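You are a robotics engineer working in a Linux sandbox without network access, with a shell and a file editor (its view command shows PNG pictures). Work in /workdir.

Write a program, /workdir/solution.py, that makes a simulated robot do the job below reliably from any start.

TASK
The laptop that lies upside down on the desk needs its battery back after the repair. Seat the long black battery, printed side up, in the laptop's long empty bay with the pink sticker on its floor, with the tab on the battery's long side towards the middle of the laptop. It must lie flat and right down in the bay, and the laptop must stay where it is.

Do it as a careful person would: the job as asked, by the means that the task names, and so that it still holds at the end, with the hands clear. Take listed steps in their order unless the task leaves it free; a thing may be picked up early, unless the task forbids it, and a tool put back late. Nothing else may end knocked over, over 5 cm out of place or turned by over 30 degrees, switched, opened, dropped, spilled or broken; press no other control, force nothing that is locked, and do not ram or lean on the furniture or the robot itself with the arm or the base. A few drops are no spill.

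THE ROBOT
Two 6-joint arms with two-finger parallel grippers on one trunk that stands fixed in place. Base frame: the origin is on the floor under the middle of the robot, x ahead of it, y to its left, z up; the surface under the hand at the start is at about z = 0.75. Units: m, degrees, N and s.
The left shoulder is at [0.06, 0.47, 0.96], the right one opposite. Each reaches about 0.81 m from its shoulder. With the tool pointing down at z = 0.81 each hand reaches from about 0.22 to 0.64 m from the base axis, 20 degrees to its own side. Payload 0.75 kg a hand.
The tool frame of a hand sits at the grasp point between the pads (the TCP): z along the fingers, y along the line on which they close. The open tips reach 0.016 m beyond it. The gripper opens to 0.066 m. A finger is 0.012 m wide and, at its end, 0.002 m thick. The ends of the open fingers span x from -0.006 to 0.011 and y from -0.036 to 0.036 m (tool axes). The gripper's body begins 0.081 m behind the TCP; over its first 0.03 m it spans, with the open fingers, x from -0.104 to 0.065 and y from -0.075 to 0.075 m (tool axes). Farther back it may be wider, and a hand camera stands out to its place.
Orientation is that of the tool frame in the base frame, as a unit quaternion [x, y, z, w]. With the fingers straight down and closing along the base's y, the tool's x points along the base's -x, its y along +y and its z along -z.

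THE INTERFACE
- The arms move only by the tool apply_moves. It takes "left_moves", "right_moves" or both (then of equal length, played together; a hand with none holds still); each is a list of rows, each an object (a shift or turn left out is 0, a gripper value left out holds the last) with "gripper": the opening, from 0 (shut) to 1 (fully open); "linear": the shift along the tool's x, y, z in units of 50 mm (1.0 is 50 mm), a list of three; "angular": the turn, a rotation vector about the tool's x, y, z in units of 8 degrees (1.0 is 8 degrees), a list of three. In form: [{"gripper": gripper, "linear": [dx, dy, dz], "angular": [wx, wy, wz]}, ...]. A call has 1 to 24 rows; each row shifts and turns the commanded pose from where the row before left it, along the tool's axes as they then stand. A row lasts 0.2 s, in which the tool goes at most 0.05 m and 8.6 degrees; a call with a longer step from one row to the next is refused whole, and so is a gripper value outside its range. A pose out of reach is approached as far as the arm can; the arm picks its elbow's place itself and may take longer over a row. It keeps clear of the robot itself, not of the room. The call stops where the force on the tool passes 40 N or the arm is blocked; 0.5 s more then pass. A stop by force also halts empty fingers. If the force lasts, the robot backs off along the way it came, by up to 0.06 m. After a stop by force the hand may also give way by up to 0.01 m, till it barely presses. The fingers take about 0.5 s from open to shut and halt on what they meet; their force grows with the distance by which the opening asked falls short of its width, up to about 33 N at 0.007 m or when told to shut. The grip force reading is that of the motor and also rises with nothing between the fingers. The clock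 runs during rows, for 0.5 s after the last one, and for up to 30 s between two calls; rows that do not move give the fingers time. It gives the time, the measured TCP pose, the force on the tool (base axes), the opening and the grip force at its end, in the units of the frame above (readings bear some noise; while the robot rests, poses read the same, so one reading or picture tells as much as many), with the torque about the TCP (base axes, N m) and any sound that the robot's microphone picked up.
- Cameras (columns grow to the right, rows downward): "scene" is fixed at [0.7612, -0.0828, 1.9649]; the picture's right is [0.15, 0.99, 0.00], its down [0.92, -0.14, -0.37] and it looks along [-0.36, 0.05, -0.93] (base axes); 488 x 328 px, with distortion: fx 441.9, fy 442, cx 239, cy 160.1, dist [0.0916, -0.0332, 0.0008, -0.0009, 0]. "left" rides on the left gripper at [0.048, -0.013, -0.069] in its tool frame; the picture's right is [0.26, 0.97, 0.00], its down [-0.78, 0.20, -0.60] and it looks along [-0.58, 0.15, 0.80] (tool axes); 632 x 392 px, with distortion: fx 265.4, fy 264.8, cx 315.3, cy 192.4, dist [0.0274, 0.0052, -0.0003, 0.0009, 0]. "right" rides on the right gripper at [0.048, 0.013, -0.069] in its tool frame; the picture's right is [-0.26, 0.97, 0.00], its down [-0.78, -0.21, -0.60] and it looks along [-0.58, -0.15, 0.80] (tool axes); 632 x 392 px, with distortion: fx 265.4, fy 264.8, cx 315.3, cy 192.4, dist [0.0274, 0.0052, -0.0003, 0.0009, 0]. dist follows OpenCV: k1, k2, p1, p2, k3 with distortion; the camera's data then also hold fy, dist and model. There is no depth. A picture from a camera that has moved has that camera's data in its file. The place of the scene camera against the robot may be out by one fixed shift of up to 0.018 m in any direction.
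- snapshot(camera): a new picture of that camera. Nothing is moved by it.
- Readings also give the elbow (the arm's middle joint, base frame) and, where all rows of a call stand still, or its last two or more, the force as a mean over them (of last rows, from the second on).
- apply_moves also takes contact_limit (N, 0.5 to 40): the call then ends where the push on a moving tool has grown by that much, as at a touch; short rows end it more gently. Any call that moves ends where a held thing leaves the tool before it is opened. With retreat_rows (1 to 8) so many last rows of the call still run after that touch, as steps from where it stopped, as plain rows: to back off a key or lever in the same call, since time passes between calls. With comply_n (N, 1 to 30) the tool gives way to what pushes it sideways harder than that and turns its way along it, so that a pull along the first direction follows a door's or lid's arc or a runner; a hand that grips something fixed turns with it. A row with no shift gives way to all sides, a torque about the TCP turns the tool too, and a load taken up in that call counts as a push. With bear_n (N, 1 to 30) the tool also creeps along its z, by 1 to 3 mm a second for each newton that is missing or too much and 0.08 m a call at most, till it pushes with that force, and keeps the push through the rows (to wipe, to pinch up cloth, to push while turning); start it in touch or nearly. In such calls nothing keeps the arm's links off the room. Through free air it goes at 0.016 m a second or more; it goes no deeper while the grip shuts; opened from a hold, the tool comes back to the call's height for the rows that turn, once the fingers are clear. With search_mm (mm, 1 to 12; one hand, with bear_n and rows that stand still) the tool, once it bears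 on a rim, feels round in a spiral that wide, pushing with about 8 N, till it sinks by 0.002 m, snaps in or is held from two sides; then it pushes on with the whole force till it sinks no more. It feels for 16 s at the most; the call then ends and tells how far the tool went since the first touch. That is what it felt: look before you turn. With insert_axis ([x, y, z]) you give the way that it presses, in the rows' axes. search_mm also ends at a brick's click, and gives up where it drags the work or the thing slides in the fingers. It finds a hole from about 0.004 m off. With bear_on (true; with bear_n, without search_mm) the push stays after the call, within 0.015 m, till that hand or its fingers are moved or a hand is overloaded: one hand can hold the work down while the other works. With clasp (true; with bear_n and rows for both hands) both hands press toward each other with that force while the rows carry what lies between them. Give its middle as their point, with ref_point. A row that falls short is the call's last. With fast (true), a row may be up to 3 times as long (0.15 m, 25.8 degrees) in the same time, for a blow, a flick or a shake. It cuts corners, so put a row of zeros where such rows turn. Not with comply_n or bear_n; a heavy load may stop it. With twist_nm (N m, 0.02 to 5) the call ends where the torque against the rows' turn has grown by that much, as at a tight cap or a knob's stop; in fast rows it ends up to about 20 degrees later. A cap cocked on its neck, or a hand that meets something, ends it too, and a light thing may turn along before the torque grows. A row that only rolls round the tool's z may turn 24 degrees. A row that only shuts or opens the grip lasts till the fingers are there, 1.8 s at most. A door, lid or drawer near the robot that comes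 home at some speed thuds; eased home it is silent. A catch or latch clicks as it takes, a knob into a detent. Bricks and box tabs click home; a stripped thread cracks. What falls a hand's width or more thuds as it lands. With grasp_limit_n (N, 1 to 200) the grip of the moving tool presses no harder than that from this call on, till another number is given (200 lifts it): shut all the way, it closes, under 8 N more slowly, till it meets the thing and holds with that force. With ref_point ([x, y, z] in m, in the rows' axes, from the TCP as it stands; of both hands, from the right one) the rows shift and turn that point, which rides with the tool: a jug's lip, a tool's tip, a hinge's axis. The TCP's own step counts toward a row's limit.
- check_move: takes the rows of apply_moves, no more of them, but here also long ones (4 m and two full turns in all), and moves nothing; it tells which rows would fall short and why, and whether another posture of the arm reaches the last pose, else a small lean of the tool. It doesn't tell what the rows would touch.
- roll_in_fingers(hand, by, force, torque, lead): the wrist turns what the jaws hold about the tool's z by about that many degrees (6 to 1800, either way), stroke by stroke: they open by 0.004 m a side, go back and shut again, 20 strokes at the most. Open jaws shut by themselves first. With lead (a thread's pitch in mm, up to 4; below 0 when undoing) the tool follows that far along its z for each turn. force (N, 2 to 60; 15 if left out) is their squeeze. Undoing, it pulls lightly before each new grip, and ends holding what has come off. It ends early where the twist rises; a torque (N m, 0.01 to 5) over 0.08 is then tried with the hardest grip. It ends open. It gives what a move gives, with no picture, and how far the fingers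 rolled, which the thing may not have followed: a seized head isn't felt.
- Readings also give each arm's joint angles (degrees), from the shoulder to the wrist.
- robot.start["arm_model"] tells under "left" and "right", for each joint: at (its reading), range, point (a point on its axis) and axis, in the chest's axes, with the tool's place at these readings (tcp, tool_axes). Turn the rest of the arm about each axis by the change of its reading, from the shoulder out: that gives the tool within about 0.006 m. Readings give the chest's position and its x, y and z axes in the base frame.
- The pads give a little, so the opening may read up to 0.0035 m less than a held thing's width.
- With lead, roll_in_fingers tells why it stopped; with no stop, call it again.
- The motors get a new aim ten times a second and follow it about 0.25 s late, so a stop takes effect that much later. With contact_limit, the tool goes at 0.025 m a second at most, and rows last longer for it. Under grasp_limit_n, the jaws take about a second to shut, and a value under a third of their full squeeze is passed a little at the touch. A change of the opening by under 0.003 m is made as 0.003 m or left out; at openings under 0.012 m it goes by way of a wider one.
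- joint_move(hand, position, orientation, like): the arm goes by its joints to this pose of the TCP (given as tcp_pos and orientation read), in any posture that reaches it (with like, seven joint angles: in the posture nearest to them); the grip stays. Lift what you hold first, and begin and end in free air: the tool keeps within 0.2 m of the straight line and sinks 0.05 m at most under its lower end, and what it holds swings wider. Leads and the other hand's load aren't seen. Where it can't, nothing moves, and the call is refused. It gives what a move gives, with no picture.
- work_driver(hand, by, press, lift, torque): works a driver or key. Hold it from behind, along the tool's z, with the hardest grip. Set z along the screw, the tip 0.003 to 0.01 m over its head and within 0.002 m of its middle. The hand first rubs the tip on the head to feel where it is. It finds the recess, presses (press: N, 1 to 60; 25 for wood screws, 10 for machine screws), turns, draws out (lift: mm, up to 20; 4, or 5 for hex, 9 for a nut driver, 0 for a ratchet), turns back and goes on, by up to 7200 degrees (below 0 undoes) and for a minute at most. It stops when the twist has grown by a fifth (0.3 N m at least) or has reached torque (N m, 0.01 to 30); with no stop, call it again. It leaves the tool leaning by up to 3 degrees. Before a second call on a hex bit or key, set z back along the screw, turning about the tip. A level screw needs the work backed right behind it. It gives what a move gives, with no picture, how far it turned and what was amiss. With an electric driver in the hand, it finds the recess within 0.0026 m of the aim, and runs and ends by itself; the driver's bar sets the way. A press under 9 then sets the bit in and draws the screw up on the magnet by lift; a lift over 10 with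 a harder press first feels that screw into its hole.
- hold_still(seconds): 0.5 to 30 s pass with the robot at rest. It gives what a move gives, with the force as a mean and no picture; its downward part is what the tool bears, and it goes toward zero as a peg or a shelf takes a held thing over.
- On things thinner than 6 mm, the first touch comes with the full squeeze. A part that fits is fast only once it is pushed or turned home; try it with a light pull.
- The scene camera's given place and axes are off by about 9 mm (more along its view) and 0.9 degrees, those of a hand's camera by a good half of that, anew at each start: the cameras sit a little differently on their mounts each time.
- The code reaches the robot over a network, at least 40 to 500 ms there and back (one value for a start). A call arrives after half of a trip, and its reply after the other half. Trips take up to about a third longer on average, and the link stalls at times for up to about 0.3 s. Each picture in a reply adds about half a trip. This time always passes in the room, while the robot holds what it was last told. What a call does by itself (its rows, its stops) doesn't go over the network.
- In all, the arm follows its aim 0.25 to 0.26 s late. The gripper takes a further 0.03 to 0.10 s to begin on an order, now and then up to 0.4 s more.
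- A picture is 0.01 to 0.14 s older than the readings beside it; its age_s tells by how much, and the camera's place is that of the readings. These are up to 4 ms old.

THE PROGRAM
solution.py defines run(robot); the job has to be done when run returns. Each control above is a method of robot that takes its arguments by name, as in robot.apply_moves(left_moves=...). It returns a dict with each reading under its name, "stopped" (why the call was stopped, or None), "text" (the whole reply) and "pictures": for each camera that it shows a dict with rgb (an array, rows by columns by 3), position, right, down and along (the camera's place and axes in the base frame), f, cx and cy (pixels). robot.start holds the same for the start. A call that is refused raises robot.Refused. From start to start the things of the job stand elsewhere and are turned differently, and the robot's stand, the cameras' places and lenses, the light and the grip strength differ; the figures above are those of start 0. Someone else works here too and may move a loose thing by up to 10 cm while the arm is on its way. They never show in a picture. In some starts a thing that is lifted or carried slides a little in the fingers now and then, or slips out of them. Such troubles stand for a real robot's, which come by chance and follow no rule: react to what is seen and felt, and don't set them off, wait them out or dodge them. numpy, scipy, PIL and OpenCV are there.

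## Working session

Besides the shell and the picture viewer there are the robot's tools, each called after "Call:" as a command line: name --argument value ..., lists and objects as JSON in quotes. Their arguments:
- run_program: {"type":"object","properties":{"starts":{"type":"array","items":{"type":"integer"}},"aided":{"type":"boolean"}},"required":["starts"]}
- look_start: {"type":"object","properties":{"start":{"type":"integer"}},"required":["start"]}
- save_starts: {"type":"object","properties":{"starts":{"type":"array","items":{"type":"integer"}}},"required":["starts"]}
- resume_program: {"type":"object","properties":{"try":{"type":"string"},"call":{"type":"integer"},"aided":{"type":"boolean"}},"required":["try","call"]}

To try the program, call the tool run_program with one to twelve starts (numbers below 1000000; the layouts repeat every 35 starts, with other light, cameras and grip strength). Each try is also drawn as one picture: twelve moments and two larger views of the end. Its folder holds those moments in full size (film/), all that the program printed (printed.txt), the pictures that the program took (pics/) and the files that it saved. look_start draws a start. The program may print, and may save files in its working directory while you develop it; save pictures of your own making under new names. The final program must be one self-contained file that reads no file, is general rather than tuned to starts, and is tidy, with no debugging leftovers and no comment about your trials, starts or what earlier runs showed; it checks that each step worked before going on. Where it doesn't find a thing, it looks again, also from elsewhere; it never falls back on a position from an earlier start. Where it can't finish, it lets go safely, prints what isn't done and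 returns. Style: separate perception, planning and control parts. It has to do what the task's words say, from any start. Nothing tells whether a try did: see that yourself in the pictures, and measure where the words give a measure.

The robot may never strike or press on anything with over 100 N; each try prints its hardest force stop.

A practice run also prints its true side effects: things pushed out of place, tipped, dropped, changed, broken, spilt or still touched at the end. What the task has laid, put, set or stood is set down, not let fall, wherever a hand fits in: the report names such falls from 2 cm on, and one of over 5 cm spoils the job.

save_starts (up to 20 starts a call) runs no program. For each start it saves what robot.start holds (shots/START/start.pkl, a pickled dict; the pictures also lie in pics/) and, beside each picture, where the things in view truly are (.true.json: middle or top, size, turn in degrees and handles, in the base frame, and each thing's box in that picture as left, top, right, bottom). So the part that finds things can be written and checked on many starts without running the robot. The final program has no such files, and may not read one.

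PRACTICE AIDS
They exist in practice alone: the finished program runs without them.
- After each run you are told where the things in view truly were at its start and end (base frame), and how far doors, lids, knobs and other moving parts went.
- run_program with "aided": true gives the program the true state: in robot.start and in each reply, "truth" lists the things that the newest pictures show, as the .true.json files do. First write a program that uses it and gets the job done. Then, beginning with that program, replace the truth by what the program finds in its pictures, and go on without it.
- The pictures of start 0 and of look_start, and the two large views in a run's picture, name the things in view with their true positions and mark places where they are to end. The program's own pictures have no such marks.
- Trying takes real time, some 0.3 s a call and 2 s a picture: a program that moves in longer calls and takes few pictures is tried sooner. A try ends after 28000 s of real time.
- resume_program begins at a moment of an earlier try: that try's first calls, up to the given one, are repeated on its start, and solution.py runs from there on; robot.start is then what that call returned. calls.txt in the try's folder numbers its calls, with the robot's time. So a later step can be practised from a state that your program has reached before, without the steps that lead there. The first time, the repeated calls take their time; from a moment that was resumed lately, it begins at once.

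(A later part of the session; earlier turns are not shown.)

```bash
cd /workdir; cat src/50_job.py work/dev.py
```

```text
# =============================================================================
# The job
# =============================================================================

class Job:
    ATTEMPTS = 12

    def __init__(self, robot):
        self.robot = robot
        self.hands = [Hand(robot, "left"), Hand(robot, "right")]
        self.overview = [View(robot.start["pictures"]["scene"])] + [hand.first_view for hand in self.hands]
        self.bay = None             # pose of the bay
        self.seater = None          # the hand that reaches the bay
        self.battery = None         # pose of the battery, where it was last seen
        self.spot = None            # where one hand lays the battery for the other

    def run(self):
        """Work until the battery is seen to be seated; returns what isn't done, or None."""
        trouble = "the battery isn't seated"
        for _ in range(self.ATTEMPTS):
            try:
                if self.advance():
                    return None
            except Setback as setback:
                trouble = str(setback)
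                print(f"Setback: {trouble}.")
                self.recover()
        return trouble

    def advance(self):
        """Look at how the battery lies and do the next thing; True once it is seated."""
        if self.bay is None:
            self.find_laptop()
        hand = self.find_battery()
        if is_in_bay(inverse(self.bay) @ self.battery):
            return self.press_home()
        if hand is self.seater:
            self.pick_up(hand, SEATING_GRIP)
            self.lower_into_bay()
            return self.press_home()
        self.relay(hand)
        return False

    # ----- Getting about

    def clear_off(self, hand):
        if hand.tool[2, 3] < TRAVEL_HEIGHT - 0.02:
            tool = hand.tool
            hand.move(within_reach(hand, raised(tool, TRAVEL_HEIGHT - tool[2, 3]), tool[:3, 3]))

    def park(self, hand):
        if np.linalg.norm(hand.tool[:3, 3] - parking_pose(hand)[:3, 3]) > 0.04:
            self.clear_off(hand)
            hand.move(parking_pose(hand), pace=35 * MM)

    def travel(self, hand, target):
        """Take an empty hand to a pose well above the desk, with the other hand out of its way."""
        for other in self.hands:
            if other is not hand:
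                self.park(other)
        if np.linalg.norm(target[:2, 3] - hand.tool[:2, 3]) > 0.02:
            self.clear_off(hand)
        hand.move(target, pace=35 * MM)

    def recover(self):
        for hand in self.hands:
            if hand.opening < hand.OPEN_WIDTH - 2 * MM:
                hand.set_grip(1)
            self.clear_off(hand)

    # ----- Finding things

    def overviews(self):
        """Wide views, ever more thorough: those at hand, the scene with the arms aside, then sweeps."""
        if self.overview:
            yield self.overview
        self.overview = None
        for hand in self.hands:
            self.park(hand)
        yield [View(self.robot.snapshot(camera="scene")["pictures"]["scene"])]
        for x, heading in ((0.3, 0), (0.45, 0), (0.42, 70), (0.42, -70)):
            for hand in self.hands:
                place = flat_pose(x, 0.35 * hand.arm.shoulder[1], DESK_HEIGHT, heading)
                tool = viewpoint(hand, place, [TOOL_DOWN], 0.22)
                if tool is not None:
                    self.travel(hand, tool)
                    yield [hand.look()]

    def candidates(self, model, pitch):
        for views in self.overviews():
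            found = [each for view in views for each in search_plane(view, model, WORK_CENTRE, WORK_RADIUS, pitch, 2)]
            tried = []
            for score, guess in sorted(found, key=lambda each: -each[0]):
                if score > 0.62 and all(np.linalg.norm(guess[:2, 3] - each) > 0.06 for each in tried):
                    tried.append(guess[:2, 3])
                    yield guess

    def find_laptop(self):
        for guess in self.candidates(LAPTOP, 4 * MM):
            hand = nearest_hand(self.hands, guess)
            tool = viewpoint(hand, guess @ pose((0.025, 0.03, 0)), [SEATING_GRIP, grip_pose(-1)])
            if tool is None:
                continue
            self.travel(hand, tool)
            view = hand.look(calibrate=True)
            fit = find_near(view, LAPTOP, guess)
            if fit:
                hand.level(view, fit, LAPTOP)
                self.seater, self.bay = hand, view.pose @ fit.in_camera
                return
        raise Setback("the laptop wasn't found")

    def battery_guesses(self):
        if self.battery is not None:
            yield self.battery
        yield from self.candidates(BATTERY, 2 * MM)

    def hand_for(self, battery):
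        if can_handle(self.seater, battery, SEATING_GRIP):
            return self.seater
        return next(hand for hand in self.hands if hand is not self.seater)

    def find_battery(self):
        """Get a close look at the battery with the hand that is to take it; returns that hand."""
        for guess in self.battery_guesses():
            hand = self.hand_for(guess)
            tool = viewpoint(hand, guess, [SEATING_GRIP, grip_pose(-1)])
            if tool is None:
                continue
            self.travel(hand, tool)
            if self.sight_battery(hand, guess, calibrate=True):
                self.overview = None
                return self.hand_for(self.battery)
        self.battery = None
        raise Setback("the battery wasn't found")

    def sight_battery(self, hand, guess, calibrate=False):
        view = hand.look(calibrate)
        fit = find_near(view, BATTERY, guess)
        if fit:
            seen = view.pose @ fit.in_camera
            if tilt_of(seen) < 9 and abs(seen[2, 3] - BATTERY.height) < 0.02 and not touches_laptop(seen, self.bay):
                hand.level(view, fit, BATTERY)
            self.battery = view.pose @ fit.in_camera
        return fit is not None

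    # ----- Handling the battery

    def pick_up(self, hand, grip):
        """Home in on the battery by sight, grip it and lift it to carrying height."""
        if np.linalg.norm(difference(raised(self.battery @ grip, LOOK_HEIGHT), hand.tool) * (1, 1, 0, 0.1, 0.1, 0.1)) > 0.04:
            self.travel(hand, viewpoint(hand, self.battery, [grip]))
        for height, tolerance in ((45 * MM, 8 * MM), (17 * MM, 2 * MM), (0, 1.5 * MM)):
            for _ in range(5):
                hand.settle(self.battery @ raised(grip, height), tolerance / 1.5)
                if not self.sight_battery(hand, self.battery, calibrate=height > 20 * MM):
                    raise Setback("the battery went out of sight")
                miss = difference(self.battery @ raised(grip, height), hand.tool)
                if np.linalg.norm(miss[:3]) < tolerance and np.linalg.norm(miss[3:]) < 15 * tolerance:
                    break
                if np.linalg.norm(miss[:3]) > max(tolerance, 12 * MM) and height < 20 * MM:
                    raise Setback("the battery has been moved")
            else:
                raise Setback("the hand didn't come to rest over the battery")
        hand.set_grip(0)
        if abs(hand.opening - np.ptp(BATTERY_X)) > 4.5 * MM:
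            raise Setback("the fingers didn't close on the battery's tab")
        hand.holding = True
        self.held = inverse(hand.tool) @ self.battery
        self.carry(hand, raised(self.battery, CARRY_HEIGHT - self.battery[2, 3]))
        self.check_grip(hand)

    def carry(self, hand, battery, pace=15 * MM):
        try:
            hand.move(battery @ inverse(self.held), pace)
        finally:
            self.battery = hand.tool @ self.held

    def check_grip(self, hand):
        """See how the battery sits in the fingers; returns the view."""
        view = hand.look()
        fit = find_held(view, hand.mount @ self.held)
        if fit is None:
            raise Setback("the battery isn't seen in the fingers")
        self.held = inverse(hand.mount) @ fit.in_camera
        self.battery = hand.tool @ self.held
        hide_battery(view, fit.in_camera)
        return view

    def choose_spot(self, giver):
        spots = relay_spots(self.bay, giver, self.seater)
        if not spots:
            raise Setback("there is no place that both hands reach")
        return spots[0]

    def relay(self, giver):
        """Lay the battery where the seating hand reaches it."""
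        if self.spot is None:
            self.spot = self.choose_spot(giver)
        plan = plan_relay(giver, self.seater, self.battery, self.spot)
        if plan is None:
            raise Setback("the battery is out of reach")
        grip, goal = plan
        self.pick_up(giver, grip)
        self.carry(giver, at_height(goal, CARRY_HEIGHT))
        self.check_grip(giver)
        self.carry(giver, raised(goal, 8 * MM))
        self.carry(giver, raised(goal, -2 * MM), pace=4 * MM)
        giver.set_grip(1)
        self.battery = goal
        self.clear_off(giver)

    def sight_bay(self, view):
        fit = fit_model(view, LAPTOP, inverse(view.pose) @ self.bay, (10, 4, 3)) or find_near(view, LAPTOP, self.bay)
        if fit is None:
            raise Setback("the laptop went out of sight")
        self.seater.level(view, fit, LAPTOP)
        self.bay = view.pose @ fit.in_camera

    def lower_into_bay(self):
        """Steer the held battery into the bay by sight, and let go once the bay's walls guide it."""
        hand = self.seater
        self.carry(hand, at_height(self.bay, CARRY_HEIGHT))
        for _ in range(60):
            self.sight_bay(self.check_grip(hand))
            self.battery = hand.tool @ self.held
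            in_bay = inverse(self.bay) @ self.battery
            across, along, lowest, highest = misalignment(in_bay)
            if is_in_bay(in_bay) and highest < -4.5 * MM:
                hand.set_grip(1)
                return
            if across < 0.7 * MM and along < 1.0 * MM and lowest < 4 * MM or highest < -1.5 * MM:
                gap = -6 * MM
            else:
                gap = 2 * MM if lowest < 9 * MM else 6 * MM
            self.carry(hand, self.bay @ pose((0, 0, BATTERY_THICKNESS + gap)), pace=3 * MM)
        raise Setback("the battery didn't go into the bay")

    def inspect(self):
        """The battery's pose in the bay, seen from just above it with open fingers."""
        hand = self.seater
        hand.move(self.bay @ raised(SEATED @ SEATING_GRIP, 35 * MM))
        view = hand.look()
        fit = find_near(view, BATTERY, self.bay @ SEATED)
        if fit is None:
            raise Setback("the battery isn't seen in the bay")
        hide_battery(view, fit.in_camera)
        self.sight_bay(view)
        self.battery = view.pose @ fit.in_camera
        return inverse(self.bay) @ self.battery

    def press_home(self):
        return is_seated(self.inspect())


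def run(robot):
    job = Job(robot)
    trouble = job.run()
    for hand in job.hands:
        job.park(hand)
    print(f"Not done: {trouble}." if trouble else "The battery is seated in its bay.")


# ---- development wrapper (not part of the final program)
import pickle as _pk, sys as _sys, traceback as _tb
np.set_printoptions(precision=1, suppress=True, linewidth=200)
_LOG = open('dev.txt', 'w'); _REC = []
def _p(*a): print(*a, file=_LOG, flush=True)
def _tw(d): return np.r_[d[:3] * 1e3, np.degrees(d[3:])]
class _Robot:
    def __init__(s, r): s._r = r; s.start = r.start; s.Refused = r.Refused; s.n = 0
    def __getattr__(s, k):
        f = getattr(s._r, k)
        def g(**kw):
            out = f(**kw); s.n += 1
            if out.get('stopped'): _p('   STOPPED', out['stopped'], '|', out['text'][:300].replace('\n', '; '))
            for l in out['text'].split('\n'):
                if 'sound' in l or 'heard' in l or 'click' in l or 'thud' in l: _p('   SOUND', l)
            if 'truth' in out and k == 'snapshot':
                _p('   truth', [(t['name'][-7:], t['centre'], t['yaw'], t['tilt']) for t in out['truth'] if t['name'] in ('laptop', 'laptop battery')])
            return out
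        return g
def _wrap(cls, name, after=None, before=None):
    f = getattr(cls, name)
    def g(s, *a, **k):
        st = before(s, *a, **k) if before else None
        out = f(s, *a, **k)
        if after: after(s, out, st, *a, **k)
        return out
    setattr(cls, name, g)
_wrap(Hand, 'move', lambda s, o, st, t, *a, **k: _p(f' #{s.robot.n} {s.side[0]} to', t[:3, 3] * 1e3, 'miss', _tw(difference(s.tool, t)), 'F', s.reading[s.side + '_ft_force'], 'lag', np.degrees(list(s.lag.shoulder.values())), 't', s.reading['time']))
_wrap(Hand, 'set_grip', lambda s, o, st, g: _p(f' #{s.robot.n} grip', g, s.opening, s.reading[s.side + '_gripper_force']))
_wrap(Hand, 'look', lambda s, o, st, *a, **k: _REC.append((s.robot.n, s.side, o.rgb, o.lens, o.distortion, o.pose.copy(), s.mount.copy(), s.opening)))
_wrap(Job, 'sight_battery', lambda s, o, st, h, *a, **k: _p(f' #{s.robot.n} bat', o, s.battery is not None and (s.battery[:3, 3] * 1e3, round(yaw_of(s.battery), 1)), 'misread', _tw(h.misreading), 'mount', (h.mount - h.nominal_mount)[:3, 3] * 1e3))
_wrap(Job, 'check_grip', lambda s, o, st, h: _p(f' #{s.robot.n} held', _tw(difference(s.held @ SEATING_GRIP, np.eye(4))), h.opening))
_wrap(Job, 'sight_bay', lambda s, o, st, v: s.seater.holding and _p('   IN BAY', _tw(difference(inverse(s.bay) @ s.seater.tool @ s.held, np.eye(4))), np.array(misalignment(inverse(s.bay) @ s.seater.tool @ s.held)) * 1e3, 'bay', s.bay[:3, 3] * 1e3, 'misread', _tw(s.seater.misreading)))
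_wrap(Job, 'inspect', lambda s, o, st: _p('   INSPECT', _tw(difference(o, np.eye(4))), np.array(misalignment(o)) * 1e3))
for _n in ('find_laptop', 'find_battery', 'pick_up', 'relay', 'lower_into_bay', 'press_home', 'recover'):
    _wrap(Job, _n, before=lambda s, *a, _n=_n, **k: _p('==', _n))
_fit0 = fit_model
def fit_model(view, model, guess, *a):
    f = _fit0(view, model, guess, *a)
    _p('     fit', 'B' if model is BATTERY else 'L', f and (f.marks, round(f.share, 2), _tw(difference(inverse(guess) @ f.in_camera, np.eye(4))))); return f
_run0 = run
def run(robot):
    try: _run0(_Robot(robot))
    except Exception: _p(_tb.format_exc()); raise
    finally: _pk.dump(_REC, open('rec.pkl', 'wb'))
```

```bash
cd /workdir; ls runs/007_start0; cut -c1-220 runs/007_start0/dev.txt | head -220
```

```text
calls.txt
dev.txt
film
film.png
pics
printed.txt
rec.pkl
solution.py
== find_laptop
 #1 r to [ 330.  -432.4  990. ] miss [-0.4  1.5  5.2  0.6 -1.   0.1] F [11.2, 2.3, 2.4] lag [-0.7  1. ] t 2.5
 #2 l to [476.5 169.7 896.7] miss [-4.  -0.8 -3.3  0.3  0.8  0.2] F [-16.3, 10.6, -0.9] lag [-0.6  1.6] t 5.9
   truth [('battery', [0.452, -0.169, 0.759], -61.0, 0), ('laptop', [0.52, 0.168, 0.771], -90.0, 0)]
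     fit L (99, 0.7, array([-11.4,  -6.3,  -4.9,   4.1,  -1. ,  -0.7]))
== find_battery
 #4 l to [330.  432.4 990. ] miss [ 3.  -1.5  5.1 -1.  -1.7 -0.5] F [12.0, -2.7, 0.5] lag [-0.6  1.1] t 11.9
 #5 r to [ 461.4 -146.   883.7] miss [-0.5 -3.9 -4.3 -0.5  0.3  0.2] F [-14.4, -12.2, -1.2] lag [-0.7  1. ] t 14.9
   truth [('battery', [0.452, -0.169, 0.759], -61.0, 0), ('laptop', [0.52, 0.168, 0.771], -90.0, 0)]
     fit B None
     fit B (51, 1.0, array([ 1.1,  0.3,  1.5, -1.8, -0.2,  1.6]))
 #6 bat True (array([ 447.8, -170.2,  768. ]), np.float64(29.6)) misread [ 0.   0.  -1.1  1.5  1.   0. ] mount [ 0.6  5.7 -5.1]
== relay
== pick_up
 #7 r to [ 454.7 -171.2  818.7] miss [ 1.7  3.4  2.6  0.1 -0.2 -0.3] F [1.8, 2.4, 5.6] lag [-0.5  1. ] t 17.3
   truth [('battery', [0.452, -0.169, 0.759], -61.0, 0), ('laptop', [0.52, 0.168, 0.771], -90.0, 0)]
     fit B (68, 0.97, array([ 0.4,  0.7, -0.2,  0.1,  0.1,  0.3]))
 #8 bat True (array([ 447.9, -169.4,  768. ]), np.float64(29.9)) misread [ 0.   0.  -0.9  1.5  0.9  0. ] mount [ 0.6  5.7 -5.1]
 #9 r to [ 454.9 -170.3  790.7] miss [ 0.7  1.   1.5 -0.1 -0.   0. ] F [2.1, 2.5, 4.9] lag [-0.5  1. ] t 19.0
 #10 r to [ 454.9 -170.3  790.7] miss [ 0.2 -0.7 -0.9 -0.2  0.1  0. ] F [9.3, 8.4, -2.1] lag [-0.5  1.1] t 19.9
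   truth [('battery', [0.452, -0.169, 0.759], -61.0, 0), ('laptop', [0.52, 0.168, 0.771], -90.0, 0)]
     fit B (95, 0.95, array([-0.2,  0.2,  0. ,  0.2, -0. ,  0.1]))
 #11 bat True (array([ 447.7, -169.3,  768. ]), np.float64(30.0)) misread [ 0.   0.  -0.9  1.3  0.8  0. ] mount [ 0.6  5.7 -5.1]
 #12 r to [ 454.6 -170.3  773.7] miss [ 0.2 -0.6  0.1 -0.1 -0.2  0. ] F [2.0, 2.9, 4.6] lag [-0.6  1.1] t 21.3
   truth [('battery', [0.452, -0.169, 0.759], -61.0, 0), ('laptop', [0.52, 0.168, 0.771], -90.0, 0)]
     fit B (115, 0.89, array([ 0.2,  0.1, -0.1, -0. ,  0.1,  0.1]))
 #13 bat True (array([ 447.8, -169.2,  768. ]), np.float64(30.1)) misread [ 0.   0.  -0.7  1.4  0.7  0. ] mount [ 0.6  5.7 -5.1]
 #14 grip 0 0.0559 33.1
 #15 r to [ 454.4 -171.1  818. ] miss [ -4.9  -4.3 -14.   -0.9   1.2  -0.1] F [0.0, -0.1, -11.6] lag [-0.6  1.8] t 25.1
   truth [('battery', [0.447, -0.173, 0.79], -61.0, 2), ('laptop', [0.52, 0.168, 0.771], -90.0, 0)]
     fit B (115, 0.87, array([-0.8, -0.5,  0.1, -0. ,  0. , -0.1]))
 #16 held [ 0.2 -0.  -0.8  0.2  0.1  0. ] 0.0559
 #17 r to [327.8  -3.7 817.9] miss [ 1.  -3.8 -6.7 -0.8  0.2  0.4] F [-10.7, -19.8, -1.7] lag [-0.2  1.8] t 29.4
   truth [('battery', [0.329, -0.004, 0.796], -91.0, 1), ('laptop', [0.52, 0.168, 0.771], -90.0, 0)]
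     fit B (115, 0.87, array([-0. , -0. , -0. , -0. ,  0.1, -0. ]))
 #18 held [ 0.2 -0.  -0.8  0.3  0.   0. ] 0.0559
 #19 r to [327.9  -3.7 780.9] miss [ 2.3  1.1  1.6 -0.1 -0.3 -0.2] F [2.3, 3.8, 3.0] lag [-0.1  1.8] t 31.2
 #20 r to [327.9  -3.7 770.9] miss [ 1.5  1.4  3.5  0.1 -0.3 -0.2] F [3.3, 5.7, 9.8] lag [-0.2  1.8] t 32.4
 #21 grip 1 0.0659 0.0
 #22 r to [329.4  -2.5 860. ] miss [-1.1 -1.5 -7.5 -0.6  0.1 -0.2] F [0.3, 1.4, -7.2] lag [-0.2  2.1] t 35.4
== find_battery
 #23 r to [ 330.  -432.4  990. ] miss [-0.2  4.6  5.1  1.1 -1.7  0.2] F [10.1, 2.5, 0.1] lag [-0.2  1.3] t 39.8
 #24 l to [327.8  -3.5 883.7] miss [ 2.5  3.2 -1.1  0.9 -0.3  0.8] F [-10.0, 20.8, -1.6] lag [-0.4  1.1] t 43.0
   truth [('battery', [0.33, 0.0, 0.759], -91.0, 0), ('laptop', [0.52, 0.168, 0.771], -90.0, 0)]
     fit B (35, 0.97, array([11.3, -0.2, -0.7, -1.1, -0.5, -1. ]))
 #25 bat True (array([332.7,   2.8, 768. ]), np.float64(-1.7)) misread [ 0.   0.   2.3 -2.9  1.5  0. ] mount [ 0.6 -3.3  6.6]
== pick_up
 #26 l to [338.1  -1.7 818.7] miss [-0.8 -2.4  3.3  0.1 -0.3  0. ] F [2.0, -2.5, 3.5] lag [-0.4  1.1] t 45.0
   truth [('battery', [0.33, 0.0, 0.759], -91.0, 0), ('laptop', [0.52, 0.168, 0.771], -90.0, 0)]
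     fit B (56, 1.0, array([-1.9,  0.8, -0.4,  0. , -0.8, -0.5]))
 #27 bat True (array([330.1,   3.6, 768. ]), np.float64(-2.2)) misread [ 0.   0.   2.6 -2.9  2.3  0. ] mount [ 0.6 -3.3  6.6]
 #28 l to [335.4  -0.9 790.7] miss [ 2.  -0.   1.5 -0.1 -0.3  0. ] F [1.5, -2.3, 4.8] lag [-0.4  1.1] t 46.7
 #29 l to [335.4  -0.9 790.7] miss [ 1.4  0.6 -1.4  0.  -0.1  0. ] F [-1.0, 1.1, 4.6] lag [-0.3  1.1] t 47.5
 #30 l to [335.4  -0.9 790.7] miss [ 0.7  0.5 -1.8 -0.1 -0.   0. ] F [3.7, -4.7, -3.3] lag [-0.3  1.1] t 48.3
 #31 l to [335.4  -0.9 790.7] miss [-0.   0.4 -1.6  0.1  0.1 -0.2] F [4.9, -8.4, -2.8] lag [-0.3  1.3] t 49.1
 #32 l to [335.4  -0.9 790.7] miss [-0.3  0.8 -1.5  0.2  0.  -0.2] F [3.4, -5.6, -4.4] lag [-0.3  1.3] t 49.9
 #33 l to [335.4  -0.9 790.7] miss [-1.   1.2 -1.2  0.4  0.2 -0.2] F [7.1, -11.8, -4.0] lag [-0.3  1.4] t 50.8
   truth [('battery', [0.33, 0.0, 0.759], -91.0, 0), ('laptop', [0.52, 0.168, 0.771], -90.0, 0)]
     fit B (84, 0.99, array([-0.3,  0.2,  0.3, -0. , -0. , -0.3]))
 #34 bat True (array([329.8,   3.8, 768. ]), np.float64(-2.5)) misread [ 0.   0.   2.3 -2.9  2.3  0. ] mount [ 0.6 -3.3  6.6]
 #35 l to [335.1  -0.7 790.7] miss [-1.   0.7 -1.3  0.4  0.2  0.1] F [-1.6, 4.8, -3.2] lag [-0.3  1.5] t 52.1
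 #36 l to [335.1  -0.7 790.7] miss [-0.  -0.5 -1.9 -0.1 -0.1 -0. ] F [8.5, -14.6, -4.1] lag [-0.3  1.6] t 53.0
 #37 l to [335.1  -0.7 790.7] miss [-0.3 -0.1 -1.7 -0.   0.   0.2] F [2.2, -4.1, -4.4] lag [-0.3  1.7] t 53.8
 #38 l to [335.1  -0.7 790.7] miss [-0.5  0.2 -1.4  0.1  0.   0.2] F [4.6, -6.6, -6.1] lag [-0.3  1.8] t 54.6
 #39 l to [335.1  -0.7 790.7] miss [-0.8  0.6 -1.1  0.2  0.1 -0.2] F [2.6, -3.9, -7.4] lag [-0.3  1.8] t 55.4
 #40 l to [335.1  -0.7 790.7] miss [-0.8  0.7 -0.4  0.3  0.2 -0.2] F [3.1, -7.4, -4.8] lag [-0.3  1.9] t 56.3
   truth [('battery', [0.33, 0.0, 0.759], -91.0, 0), ('laptop', [0.52, 0.168, 0.771], -90.0, 0)]
     fit B (81, 0.98, array([-0.1, -0.4, -0.1, -0.2,  0. , -0.1]))
 #41 bat True (array([329.7,   3.5, 768. ]), np.float64(-2.5)) misread [ 0.   0.   2.4 -2.7  2.3  0.1] mount [ 0.6 -3.3  6.6]
 #42 l to [335.   -1.1 773.7] miss [ 0.9 -1.2  2.6 -0.2 -0.2 -0.3] F [1.4, -3.0, 4.7] lag [-0.4  1.9] t 57.7
 #43 l to [335.   -1.1 773.7] miss [-0.1 -0.9 -0.2 -0.2 -0.  -0.1] F [1.3, -2.6, 5.7] lag [-0.4  1.9] t 58.5
   truth [('battery', [0.33, 0.0, 0.759], -91.0, 0), ('laptop', [0.52, 0.168, 0.771], -90.0, 0)]
     fit B (94, 0.93, array([-0.4,  0.3,  0.3,  0. , -0.1, -0.1]))
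 #44 bat True (array([329.3,   3.8, 768. ]), np.float64(-2.6)) misread [ 0.   0.   2.2 -2.7  2.4  0.1] mount [ 0.6 -3.3  6.6]
 #45 l to [334.6  -0.7 773.7] miss [-0.5  0.1 -1.9  0.1  0.1  0.1] F [9.7, -16.9, -6.6] lag [-0.4  2. ] t 59.9
 #46 l to [334.6  -0.7 773.7] miss [-0.7  0.9 -2.   0.1  0.1  0.1] F [11.4, -21.6, -6.7] lag [-0.4  2. ] t 60.7
 #47 l to [334.6  -0.7 773.7] miss [-0.9  1.5 -1.8  0.3  0.2  0.1] F [1.2, -1.0, -2.7] lag [-0.4  2. ] t 61.5
 #48 l to [334.6  -0.7 773.7] miss [-0.7  1.1 -1.   0.3  0.2 -0.2] F [-1.2, 2.1, -7.0] lag [-0.4  2. ] t 62.3
 #49 l to [334.6  -0.7 773.7] miss [-0.6  0.8 -0.5  0.1  0.4 -0. ] F [2.6, -6.5, -6.5] lag [-0.4  2.1] t 63.1
 #50 l to [334.6  -0.7 773.7] miss [ 0.7  1.2 -0.3  0.3 -0.1 -0.2] F [0.7, 0.5, -6.8] lag [-0.4  2.1] t 63.9
   truth [('battery', [0.33, 0.0, 0.759], -91.0, 0), ('laptop', [0.52, 0.168, 0.771], -90.0, 0)]
     fit B (91, 0.89, array([ 0. , -0. , -0.1, -0. , -0.1, -0. ]))
 #51 bat True (array([329.3,   3.8, 768. ]), np.float64(-2.6)) misread [ 0.   0.   2.2 -2.7  2.5  0.1] mount [ 0.6 -3.3  6.6]
 #52 l to [334.6  -0.8 773.7] miss [ 1.3 -0.3  1.  -0.1 -0.1  0.2] F [5.1, -8.7, -5.9] lag [-0.4  2.1] t 65.3
 #53 l to [334.6  -0.8 773.7] miss [ 0.8 -0.7  0.3 -0.3 -0.2  0.2] F [-3.3, 5.9, -0.7] lag [-0.4  2.1] t 66.2
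 #54 l to [334.6  -0.8 773.7] miss [ 0.3 -0.9  0.3 -0.3 -0.2  0.2] F [2.1, -3.5, 3.5] lag [-0.4  2.1] t 67.0
 #55 l to [334.6  -0.8 773.7] miss [-0.4 -1.2 -0.7 -0.3 -0.  -0.2] F [-4.5, 7.6, 3.3] lag [-0.4  2.1] t 67.8
 #56 l to [334.6  -0.8 773.7] miss [-0.4  1.  -0.6  0.4 -0.1 -0.3] F [0.4, 1.6, -6.6] lag [-0.4  2.1] t 68.6
 #57 l to [334.6  -0.8 773.7] miss [-0.1  0.2  0.8  0.1 -0.1 -0.2] F [9.9, -18.6, -7.1] lag [-0.4  2.1] t 69.4
   truth [('battery', [0.33, 0.0, 0.759], -91.0, 0), ('laptop', [0.52, 0.168, 0.771], -90.0, 0)]
     fit B (97, 0.98, array([ 0.1,  0. , -0. , -0. ,  0.2, -0. ]))
 #58 bat True (array([329.5,   3.8, 768. ]), np.float64(-2.6)) misread [ 0.   0.   2.3 -2.7  2.3  0.1] mount [ 0.6 -3.3  6.6]
 #59 grip 0 0.0559 32.9
 #60 l to [334.   -0.6 820.1] miss [-2.2  2.6 -9.5  0.8  0.5  0.1] F [0.3, -0.7, -11.6] lag [-0.4  2.5] t 72.6
   truth [('battery', [0.329, 0.004, 0.795], -92.0, 1), ('laptop', [0.52, 0.168, 0.771], -90.0, 0)]
     fit B (93, 0.91, array([-0.5, -0.2,  0.2, -0.1,  0.1,  0. ]))
 #61 held [-0.3  0.3  1.2  0.2 -0.3 -0. ] 0.0559
== lower_into_bay
 #62 l to [437.6 125.5 819.9] miss [-0.7 -2.4  1.9 -0.2  0.2  0.2] F [17.7, -16.3, -8.5] lag [-0.4  2.5] t 75.9
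   truth [('battery', [0.435, 0.125, 0.805], -89.0, 1), ('laptop', [0.52, 0.168, 0.771], -90.0, 0)]
     fit B (94, 0.92, array([ 0.,  0., -0., -0.,  0., -0.]))
 #63 held [-0.3  0.3  1.2  0.2 -0.3 -0. ] 0.0559
     fit L (50, 0.88, array([ 0.5,  1.1,  0.7,  0.5,  0.7, -0.6]))
   IN BAY [-0.5 -2.8 33.3 -0.7 -0.5  0.9] [ 2.   3.4 13.8 16.8] bay [433.5 130.3 781. ] misread [ 0.   0.   1.7 -3.2  1.6  0. ]
 #64 l to [438.6 126.1 811.9] miss [-2.5  0.9 -2.3  0.1  0.3  0.3] F [-7.2, 5.3, 2.5] lag [-0.4  2.5] t 78.1
   truth [('battery', [0.434, 0.129, 0.793], -90.0, 0), ('laptop', [0.52, 0.168, 0.771], -90.0, 0)]
     fit B (94, 0.92, array([-0.,  0.,  0.,  0., -0., -0.]))
 #65 held [-0.3  0.3  1.2  0.2 -0.3 -0. ] 0.0559
     fit L (44, 0.83, array([ 0. ,  0.3,  0.5, -0.1, -0.1, -0. ]))
   IN BAY [-1.3  0.8 21.   0.1  0.4  0.4] [2.2 1.  2.6 3.5] bay [433.5 130.6 781. ] misread [ 0.   0.   1.3 -3.1  1.6  0. ]
 #66 l to [438.6 126.4 807.9] miss [-2.3  1.3 -2.1  0.4  0.6  0. ] F [-14.9, 12.6, 0.2] lag [-0.3  2.5] t 79.6
   truth [('battery', [0.434, 0.13, 0.789], -90.0, 1), ('laptop', [0.52, 0.168, 0.771], -90.0, 0)]
     fit B (95, 0.93, array([ 0., -0.,  0.,  0., -0., -0.]))
 #67 held [-0.3  0.3  1.2  0.2 -0.2 -0. ] 0.0559
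     fit L (34, 0.5, array([-1.6, -0.5,  3.9, -0.2,  1.2,  0. ]))
   IN BAY [-0.   2.1 14.2  0.7 -0.6  0. ] [ 0.2  2.4 -5.3 -2.2] bay [432.3 130.2 781. ] misread [ 0.   0.  -2.5 -2.9  0.5 -0. ]
 #68 l to [437.4 126.1 799.9] miss [ 0.5  1.1  0.1  0.2 -0.1  0.1] F [-14.0, 12.9, 1.2] lag [-0.3  2.5] t 81.3
   truth [('battery', [0.435, 0.129, 0.786], -90.0, 2), ('laptop', [0.52, 0.168, 0.771], -90.0, 0)]
     fit B (92, 0.89, array([-0. , -0.2, -0. ,  1.7, -0.2, -0.1]))
 #69 held [-0.7  0.3  1.3  0.1  1.5  0.1] 0.0559
     fit L (42, 0.58, array([-0.1,  0.3, -1.1, -0. ,  0.1, -0. ]))
   IN BAY [ 1.   0.9 11.7  2.  -0.3 -0. ] [  1.2   1.6 -10.   -2.6] bay [432.3 130.5 781. ] misread [ 0.   0.  -1.4 -2.9  0.3 -0. ]
 #70 l to [437.4 126.7 800. ] miss [ 0.8 -2.   0.8 -0.1  0.5  0. ] F [14.8, -14.8, -10.0] lag [-0.3  2.8] t 83.3
   truth [('battery', [0.436, 0.126, 0.788], -90.0, 1), ('laptop', [0.52, 0.168, 0.771], -90.0, 0)]
     fit B (93, 0.89, array([-0. , -0. , -0. ,  0.4, -0. , -0. ]))
 #71 held [-0.7  0.3  1.3  0.   1.9  0.1] 0.0559
     fit L (36, 0.51, array([-0.2, -0.3,  0.7, -0.4,  0.4,  0.2]))
   IN BAY [ 1.8 -1.5 11.9  0.8 -0.1 -0.2] [ 2.2  1.3 -7.5 -4.7] bay [432.3 130.3 781. ] misread [ 0.   0.  -2.  -2.5 -0.1 -0. ]
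 #72 grip 1 0.0659 0.0
== press_home
 #73 l to [437.7 125.9 824.7] miss [ 3.9 -0.1  5.6 -0.8 -0.7 -0.3] F [0.2, 1.4, -7.5] lag [-0.3  2.4] t 86.2
   truth [('battery', [0.435, 0.127, 0.782], -90.0, 3), ('laptop', [0.52, 0.168, 0.771], -90.0, 0)]
     fit B (60, 0.98, array([ 1.9, -0.1,  2.8,  4.3, -1.6,  0.4]))
     fit L (51, 0.44, array([ 1.5,  1.1, -1.8,  0.9, -0.9, -0.3]))
   INSPECT [ 0.5 -1.2  7.6  3.4 -0.7  0.7] [  2.1   0.6 -16.9  -3.8]
== find_battery
 #75 l to [438.9 125.1 904.3] miss [ 0.8  0.7  1.5 -0.6 -0.5 -0.3] F [-0.1, -0.2, -7.5] lag [-0.3  2.1] t 88.3
   truth [('battery', [0.435, 0.127, 0.782], -90.0, 3), ('laptop', [0.52, 0.168, 0.771], -90.0, 0)]
     fit B (32, 1.0, array([ 1.9,  0.2, -0.1, -0.4, -0.6,  0.7]))
 #76 bat True (array([435.3, 129.6, 788.5]), np.float64(-0.1)) misread [ 0.   0.  -0.3 -3.4  0.8  0. ] mount [ 0.6 -3.3  6.6]
== pick_up
 #77 l to [439.6 122.6 839.1] miss [ 1.1 -0.7  4.  -0.  -0.   0.3] F [-4.7, 6.6, 3.6] lag [-0.4  2.1] t 90.3
   truth [('battery', [0.435, 0.127, 0.782], -90.0, 3), ('laptop', [0.52, 0.168, 0.771], -90.0, 0)]
     fit B (58, 1.0, array([-0.5, -0.2,  1.1,  0.2,  1. , -0.5]))
 #78 bat True (array([434.9, 129.4, 789.6]), np.float64(-0.6)) misread [ 0.   0.  -0.3 -3.4  0.8  0. ] mount [ 0.6 -3.3  6.6]
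 #79 l to [440.2 123.7 812. ] miss [ 0.1 -1.8  1.6  0.1 -0.3  0.1] F [-0.6, -0.1, 4.7] lag [-0.4  2.1] t 91.9
 #80 l to [440.2 123.7 812. ] miss [ 0.2 -1.2 -0.8 -0.2 -0.  -0. ] F [6.8, -7.3, -0.9] lag [-0.4  2.1] t 92.8
 #81 l to [440.2 123.7 812. ] miss [ 0.2 -0.  -0.2 -0.  -0.2 -0.1] F [14.9, -14.9, -5.4] lag [-0.4  2. ] t 93.6
   truth [('battery', [0.435, 0.127, 0.782], -90.0, 3), ('laptop', [0.52, 0.168, 0.771], -90.0, 0)]
     fit B (77, 0.97, array([-0.7, -0. , -0.1, -0.1, -0.4, -0.3]))
 #82 bat True (array([434.1, 129.4, 789.4]), np.float64(-0.8)) misread [ 0.   0.  -0.3 -3.4  0.8  0. ] mount [ 0.6 -3.3  6.6]
 #83 l to [439.3 123.7 811.9] miss [ 1.2 -0.   0.3 -0.1  0.2  0.2] F [12.2, -11.1, -5.4] lag [-0.4  2.2] t 94.9
   truth [('battery', [0.435, 0.127, 0.782], -90.0, 3), ('laptop', [0.52, 0.168, 0.771], -90.0, 0)]
     fit B (77, 0.97, array([ 0., -0.,  0., -0.,  0., -0.]))
 #84 bat True (array([434.2, 129.4, 789.4]), np.float64(-0.8)) misread [ 0.   0.  -0.3 -3.4  0.8  0. ] mount [ 0.6 -3.3  6.6]
 #85 l to [439.3 123.7 811.9] miss [ 0.4  0.9  0.3 -0.1 -0.  -0.1] F [16.1, -14.9, -4.1] lag [-0.4  2.1] t 96.3
   truth [('battery', [0.435, 0.127, 0.782], -90.0, 3), ('laptop', [0.52, 0.168, 0.771], -90.0, 0)]
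     fit B (80, 0.98, array([ 0.1, -0.2,  0.1,  0.2, -0.1,  0. ]))
 #86 bat True (array([434.3, 129.1, 789.5]), np.float64(-0.8)) misread [ 0.   0.  -0.3 -3.4  0.8  0. ] mount [ 0.6 -3.3  6.6]
 #87 l to [439.4 123.4 812. ] miss [-0.8  0.6 -0.6  0.  -0.2 -0.1] F [-3.8, 4.8, 4.0] lag [-0.5  2.1] t 97.6
   truth [('battery', [0.435, 0.127, 0.782], -90.0, 3), ('laptop', [0.52, 0.168, 0.771], -90.0, 0)]
     fit B (78, 0.93, array([ 0. ,  0.3,  0.2, -0.1,  0.2, -0. ]))
 #88 bat True (array([434.3, 129.4, 789.7]), np.float64(-0.8)) misread [ 0.   0.  -0.3 -3.4  0.8  0. ] mount [ 0.6 -3.3  6.6]
 #89 l to [439.7 124.7 795.2] miss [-0.9 -1.6  1.3 -0.  -0.3 -0.3] F [2.3, -2.3, 5.7] lag [-0.6  2.1] t 99.0
 #90 l to [439.7 124.7 795.2] miss [-0.8 -1.5  0.8 -0.1 -0.1 -0.1] F [-1.7, -0.3, 7.2] lag [-0.7  2.1] t 99.8
 #91 l to [439.7 124.7 795.2] miss [-0.8 -1.5  0.8 -0.2 -0.2 -0.1] F [-1.8, -0.3, 7.6] lag [-0.8  2.1] t 100.6
 #92 l to [439.7 124.7 795.2] miss [-0.7 -1.5  0.8 -0.2 -0.2 -0.1] F [-10.3, 7.7, 7.0] lag [-0.9  2.1] t 101.4
 #93 l to [439.7 124.7 795.2] miss [-0.7 -1.5  0.8 -0.2 -0.2 -0.1] F [-4.7, 1.0, 7.7] lag [-1.   2.1] t 102.2
 #94 l to [439.7 124.7 795.2] miss [-0.7 -1.3  1.  -0.3  0.3 -0.2] F [-14.0, 9.8, 6.4] lag [-1.   2.1] t 103.0
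   truth [('battery', [0.435, 0.127, 0.782], -90.0, 3), ('laptop', [0.52, 0.168, 0.771], -90.0, 0)]
     fit B (93, 0.93, array([-0.5,  0.2, -0.2, -0. , -0.2, -0. ]))
 #95 bat True (array([433.8, 129.7, 789.5]), np.float64(-0.8)) misread [ 0.   0.  -0.3 -3.4  0.8  0. ] mount [ 0.6 -3.3  6.6]
 #96 l to [439.1 125.  795. ] miss [ 2.1  1.5  1.8 -0.1  0.1  0.2] F [10.4, -12.4, -6.9] lag [-1.  2.] t 104.6
 #97 l to [439.1 125.  795. ] miss [ 2.7  2.   1.1  0.  -0.   0.2] F [-7.6, 6.6, 9.0] lag [-1.  2.] t 105.4
 #98 l to [439.1 125.  795. ] miss [ 2.7  1.9  1.1  0.2 -0.2  0.1] F [-2.6, 3.3, -0.2] lag [-1.  2.] t 106.2
 #99 l to [439.1 125.  795. ] miss [ 2.7  1.7  1.   0.1 -0.3  0.3] F [11.4, -9.9, 3.7] lag [-1.  2.] t 107.0
 #100 l to [439.1 125.  795. ] miss [ 2.6  1.6  1.   0.1 -0.3  0.4] F [11.9, -9.9, 2.9] lag [-1.  2.] t 107.8
 #101 l to [439.1 125.  795. ] miss [ 2.5  1.6  0.8  0.  -0.3  0.5] F [11.0, -6.2, 2.6] lag [-1.  2.] t 108.6
   truth [('battery', [0.435, 0.127, 0.782], -90.0, 3), ('laptop', [0.52, 0.168, 0.771], -90.0, 0)]
     fit B (96, 0.95, array([-0. , -0.1,  0.2, -0. , -0.2, -0. ]))
 #102 bat True (array([433.8, 129.5, 789.7]), np.float64(-0.9)) misread [ 0.   0.  -0.3 -3.4  0.8  0. ] mount [ 0.6 -3.3  6.6]
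 #103 l to [439.1 124.8 795.2] miss [-2.4 -1.3  0.7  0.1  0.2 -0.1] F [16.6, -14.9, -5.1] lag [-1.  2.] t 110.0
 #104 l to [439.1 124.8 795.2] miss [-3.2 -2.   0.7 -0.1  0.2 -0.4] F [-5.6, 5.7, 9.7] lag [-1.1  2. ] t 110.8
 #105 l to [439.1 124.8 795.2] miss [-3.1 -2.1  0.7 -0.1  0.4 -0.2] F [-10.6, 8.8, 11.2] lag [-1.2  2. ] t 111.6
 #106 l to [439.1 124.8 795.2] miss [-3.  -2.1  0.7 -0.1  0.2 -0.2] F [-15.0, 11.5, 11.7] lag [-1.3  2. ] t 112.5
 #107 l to [439.1 124.8 795.2] miss [-2.8 -2.1  0.7 -0.1  0.2 -0.4] F [-13.4, 8.2, 12.0] lag [-1.3  2. ] t 113.2
 #108 l to [439.1 124.8 795.2] miss [-2.7 -2.1  0.7 -0.   0.1 -0.2] F [-6.9, 1.3, 14.7] lag [-1.4  2. ] t 114.1
   truth [('battery', [0.435, 0.127, 0.782], -90.0, 3), ('laptop', [0.52, 0.168, 0.771], -90.0, 0)]
     fit B (94, 0.94, array([ 0.4, -0.1,  0.3,  0.1,  0.3,  0. ]))
 #109 bat True (array([434.2, 129.5, 790. ]), np.float64(-0.9)) misread [ 0.   0.  -0.3 -3.4  0.8  0. ] mount [ 0.6 -3.3  6.6]
 #110 l to [439.5 124.7 795.5] miss [-3.  -2.1  0.4 -0.1 -0.1 -0.3] F [-17.3, 9.8, 13.3] lag [-1.6  2. ] t 115.5
 #111 l to [439.5 124.7 795.5] miss [-2.4 -2.2  0.3 -0.  -0.1 -0.3] F [-19.4, 12.1, 12.9] lag [-1.6  2. ] t 116.3
 #112 l to [439.5 124.7 795.5] miss [-0.5 -2.2  0.3 -0.  -0.2 -0.1] F [-19.5, 9.9, 13.9] lag [-1.6  2. ] t 117.1
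 #113 l to [439.5 124.7 795.5] miss [ 1.9 -0.5  0.5 -0.3 -0.1 -0. ] F [13.6, -20.0, -6.6] lag [-1.6  2. ] t 117.9
 #114 l to [439.5 124.7 795.5] miss [ 1.7  0.5  0.5 -0.4 -0.1 -0. ] F [13.2, -19.4, -6.3] lag [-1.6  1.9] t 118.7
 #115 l to [439.5 124.7 795.5] miss [ 4.7  4.4  0.3  0.1 -0.4  0.5] F [-14.0, 11.3, 10.5] lag [-1.6  1.9] t 119.5
   truth [('battery', [0.436, 0.128, 0.782], -90.0, 3), ('laptop', [0.52, 0.168, 0.771], -90.0, 0)]
     fit B (99, 0.93, array([ 1. ,  0.5, -0.2,  0.1, -0.2, -0.3]))
 #116 bat True (array([435.1, 130. , 789.9]), np.float64(-1.2)) misread [ 0.   0.  -0.3 -3.4  0.8  0. ] mount [ 0.6 -3.3  6.6]
 #117 l to [440.4 125.2 795.4] miss [ 3.2  3.7  1.2  0.1 -0.1  0.7] F [9.7, -9.4, -5.4] lag [-1.6  1.8] t 121.0
 #118 l to [440.4 125.2 795.4] miss [ 3.5  3.8  0.5  0.2 -0.2  0.5] F [-4.0, 4.6, 13.5] lag [-1.6  1.8] t 121.8
 #119 l to [440.4 125.2 795.4] miss [ 3.6  3.8  0.4  0.2 -0.2  0.5] F [-3.2, 6.5, 14.1] lag [-1.7  1.8] t 122.6
 #120 l to [440.4 125.2 795.4] miss [ 3.4  3.6  0.4  0.2 -0.2  0.4] F [-1.2, 6.0, 4.1] lag [-1.7  1.8] t 123.4
 #121 l to [440.4 125.2 795.4] miss [ 3.3  3.5  0.5  0.4 -0.2  0.6] F [-2.2, 11.4, 3.5] lag [-1.7  1.8] t 124.2
 #122 l to [440.4 125.2 795.4] miss [-0.2 -0.7  1.  -0.1  0.1  0.1] F [7.8, -6.3, -6.4] lag [-1.7  1.8] t 125.0
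   truth [('battery', [0.436, 0.128, 0.782], -90.0, 3), ('laptop', [0.52, 0.168, 0.771], -90.0, 0)]
     fit B (91, 0.92, array([-1.1, -1.3, -0. , -0.2,  0. , -0.2]))
 #123 bat True (array([434. , 128.7, 789.8]), np.float64(-1.4)) misread [ 0.   0.  -0.3 -3.4  0.8  0. ] mount [ 0.6 -3.3  6.6]
== recover
 #124 l to [437.7 121.1 860. ] miss [-6.1 -4.5 -5.4 -0.1  0.5 -1.1] F [0.1, 0.4, -8.1] lag [-1.7  2. ] t 127.0
== find_battery
 #125 l to [439.3 124.2 905.5] miss [-3.6 -2.8 -2.2 -0.2  0.3 -0.5] F [0.4, -1.1, -8.0] lag [-1.7  2. ] t 128.1
   truth [('battery', [0.436, 0.128, 0.782], -90.0, 3), ('laptop', [0.52, 0.168, 0.771], -90.0, 0)]
     fit B (31, 1.0, array([ 2.6,  1.2, -1.5,  0.1,  0.4,  0.9]))
 #126 bat True (array([436.6, 129.9, 788.4]), np.float64(-0.5)) misread [ 0.   0.  -0.3 -3.4  0.8  0. ] mount [ 0.6 -3.3  6.6]
== pick_up
 #127 l to [441.6 122.6 838.8] miss [-0.9 -0.1 -7.1  0.6  0.9 -0.4] F [2.6, -2.6, 6.6] lag [-0.9  2. ] t 130.2
 #128 l to [441.6 122.6 838.8] miss [ 0.4 -1.5  0.1 -0.2 -0.2 -0.1] F [17.0, -16.4, -2.7] lag [-0.9  2. ] t 131.0
   truth [('battery', [0.436, 0.128, 0.782], -90.0, 3), ('laptop', [0.52, 0.168, 0.771], -90.0, 0)]
     fit B (58, 0.98, array([-0.8, -0.1,  1.2, -0. ,  0.1, -0.4]))
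```

```bash
cd /workdir; ls runs/007_start0/pics | head -60; cat runs/007_start0/printed.txt | head -30; grep -n "SOUND" runs/007_start0/dev.txt | head; cat shots/0/pics/*scene*.true.json | head -120
```

```text
000_left.json
000_left.png
000_right.json
000_right.png
000_scene.json
000_scene.png
004_left.json
004_left.png
008_right.json
008_right.png
011_right.json
011_right.png
014_right.json
014_right.png
016_right.json
016_right.png
020_right.json
020_right.png
023_right.json
023_right.png
032_left.json
032_left.png
034_left.json
034_left.png
042_left.json
042_left.png
050_left.json
050_left.png
053_left.json
053_left.png
061_left.json
061_left.png
069_left.json
069_left.png
073_left.json
073_left.png
075_left.json
075_left.png
078_left.json
078_left.png
080_left.json
080_left.png
082_left.json
082_left.png
085_left.json
085_left.png
088_left.json
088_left.png
090_left.json
090_left.png
093_left.json
093_left.png
098_left.json
098_left.png
100_left.json
100_left.png
102_left.json
102_left.png
104_left.json
104_left.png
Setback: the hand didn't come to rest over the battery.
Setback: a move was stopped: stopped in row 1 (left hand): the force on the tool passed its limit at 40 N (the readings are from after the stop); the commanded pose is now the measured one.
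Setback: a move was stopped: stopped in row 1 (left hand): the force on the tool passed its limit at 40 N (the readings are from after the stop); the commanded pose is now the measured one.
Setback: a move was stopped: stopped in row 1 (left hand): the force on the tool passed its limit at 40 N (the readings are from after the stop); the commanded pose is now the measured one.
Setback: a move was stopped: stopped in row 1 (left hand): the force on the tool passed its limit at 40 N (the readings are from after the stop); the commanded pose is now the measured one.
Setback: a move was stopped: stopped in row 1 (left hand): the force on the tool passed its limit at 44 N (the readings are from after the stop); the commanded pose is now the measured one.
Setback: a move was stopped: stopped in row 1 (left hand): the force on the tool passed its limit at 40 N (the readings are from after the stop); the commanded pose is now the measured one.
Setback: a move was stopped: stopped in row 1 (left hand): the force on the tool passed its limit at 40 N (the readings are from after the stop); the commanded pose is now the measured one.
Setback: a move was stopped: stopped in row 1 (left hand): the force on the tool passed its limit at 40 N (the readings are from after the stop); the commanded pose is now the measured one.
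Not done: a move was stopped: stopped in row 1 (left hand): the force on the tool passed its limit at 40 N (the readings are from after the stop); the commanded pose is now the measured one.
{"time_s": 0.0, "things": [{"name": "laptop battery", "centre": [0.452, -0.169, 0.759], "size": [0.209, 0.056, 0.018], "yaw": -61.0, "tilt": 0, "foot_top_z": [0.75, 0.768], "box": [156, 186, 227, 245]}, {"name": "battery bay", "top": [0.43, 0.128, 0.766], "size": [0.212, 0.047], "yaw": -90.0}, {"name": "case screw", "centre": [0.406, 0.011, 0.777], "size": [0.005, 0.005, 0.006], "yaw": -90.0, "tilt": 0, "foot_top_z": [0.773, 0.78]}, {"name": "memory clip on the battery side", "centre": [0.48, 0.17, 0.777], "moves": "slides", "axis": [-1.0, 0.0, 0.0], "now": 0.0, "shut_open": [0.0, 0.004]}, {"name": "battery lock slider", "centre": [0.461, 0.225, 0.777], "moves": "slides", "axis": [1.0, 0.0, 0.0], "now": 0.0, "shut_open": [0.0, 0.006]}, {"name": "blue memory module", "centre": [0.515, 0.16, 0.775], "size": [0.03, 0.068, 0.003], "yaw": -90.0, "tilt": 0, "foot_top_z": [0.773, 0.776], "box": [308, 207, 324, 233]}, {"name": "laptop", "centre": [0.52, 0.168, 0.771], "size": [0.34, 0.245, 0.024], "yaw": -90.0, "tilt": 0, "foot_top_z": [0.759, 0.784], "box": [250, 170, 393, 278]}, {"name": "cross head screwdriver", "centre": [0.524, -0.35, 0.758], "size": [0.02, 0.018, 0.147], "yaw": -90.0, "tilt": 90, "foot_top_z": [0.749, 0.768], "box": [124, 226, 133, 282]}, {"name": "laptop lid", "centre": [0.52, 0.167, 0.754], "handles": [[0.643, 0.168, 0.755]], "moves": "turns", "axis": [0.0, 1.0, 0.0], "pivot": [0.398, 0.168, 0.76], "now": -0.0, "shut_open": [0.0, 130.0], "box": [250, 193, 387, 278]}, {"name": "white antenna wire", "centre": [0.574, 0.162, 0.782], "corners": [[0.678, 0.167, 0.78], [0.678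, 0.167, 0.78], [0.474, 0.128, 0.782], [0.474, 0.128, 0.782]], "top_z": 0.783, "box": [301, 206, 333, 281]}, {"name": "black antenna wire", "centre": [0.578, 0.165, 0.782], "corners": [[0.667, 0.179, 0.78], [0.671, 0.196, 0.778], [0.478, 0.127, 0.782], [0.478, 0.127, 0.782]], "top_z": 0.783, "box": [301, 208, 343, 278]}, {"name": "brown notebook cover", "centre": [0.636, -0.435, 0.765], "handles": [[0.646, -0.484, 0.765]], "moves": "turns", "axis": [-0.98, -0.21, 0.0], "pivot": [0.626, -0.386, 0.764], "now": -0.0, "shut_open": [0.0, 180.0], "box": [68, 267, 124, 332]}, {"name": "brown notebook", "centre": [0.636, -0.435, 0.761], "size": [0.1, 0.15, 0.007], "yaw": -78.0, "tilt": 0, "foot_top_z": [0.757, 0.764], "box": [108, 268, 124, 331]}, {"name": "usb charger", "centre": [0.704, -0.238, 0.764], "size": [0.042, 0.028, 0.081], "yaw": 124.0, "tilt": 90, "foot_top_z": [0.75, 0.778], "box": [162, 303, 193, 330]}, {"name": "white usb plug", "centre": [0.742, -0.213, 0.764], "size": [0.013, 0.007, 0.031], "yaw": 124.0, "tilt": 90, "foot_top_z": [0.76, 0.767]}]}
```

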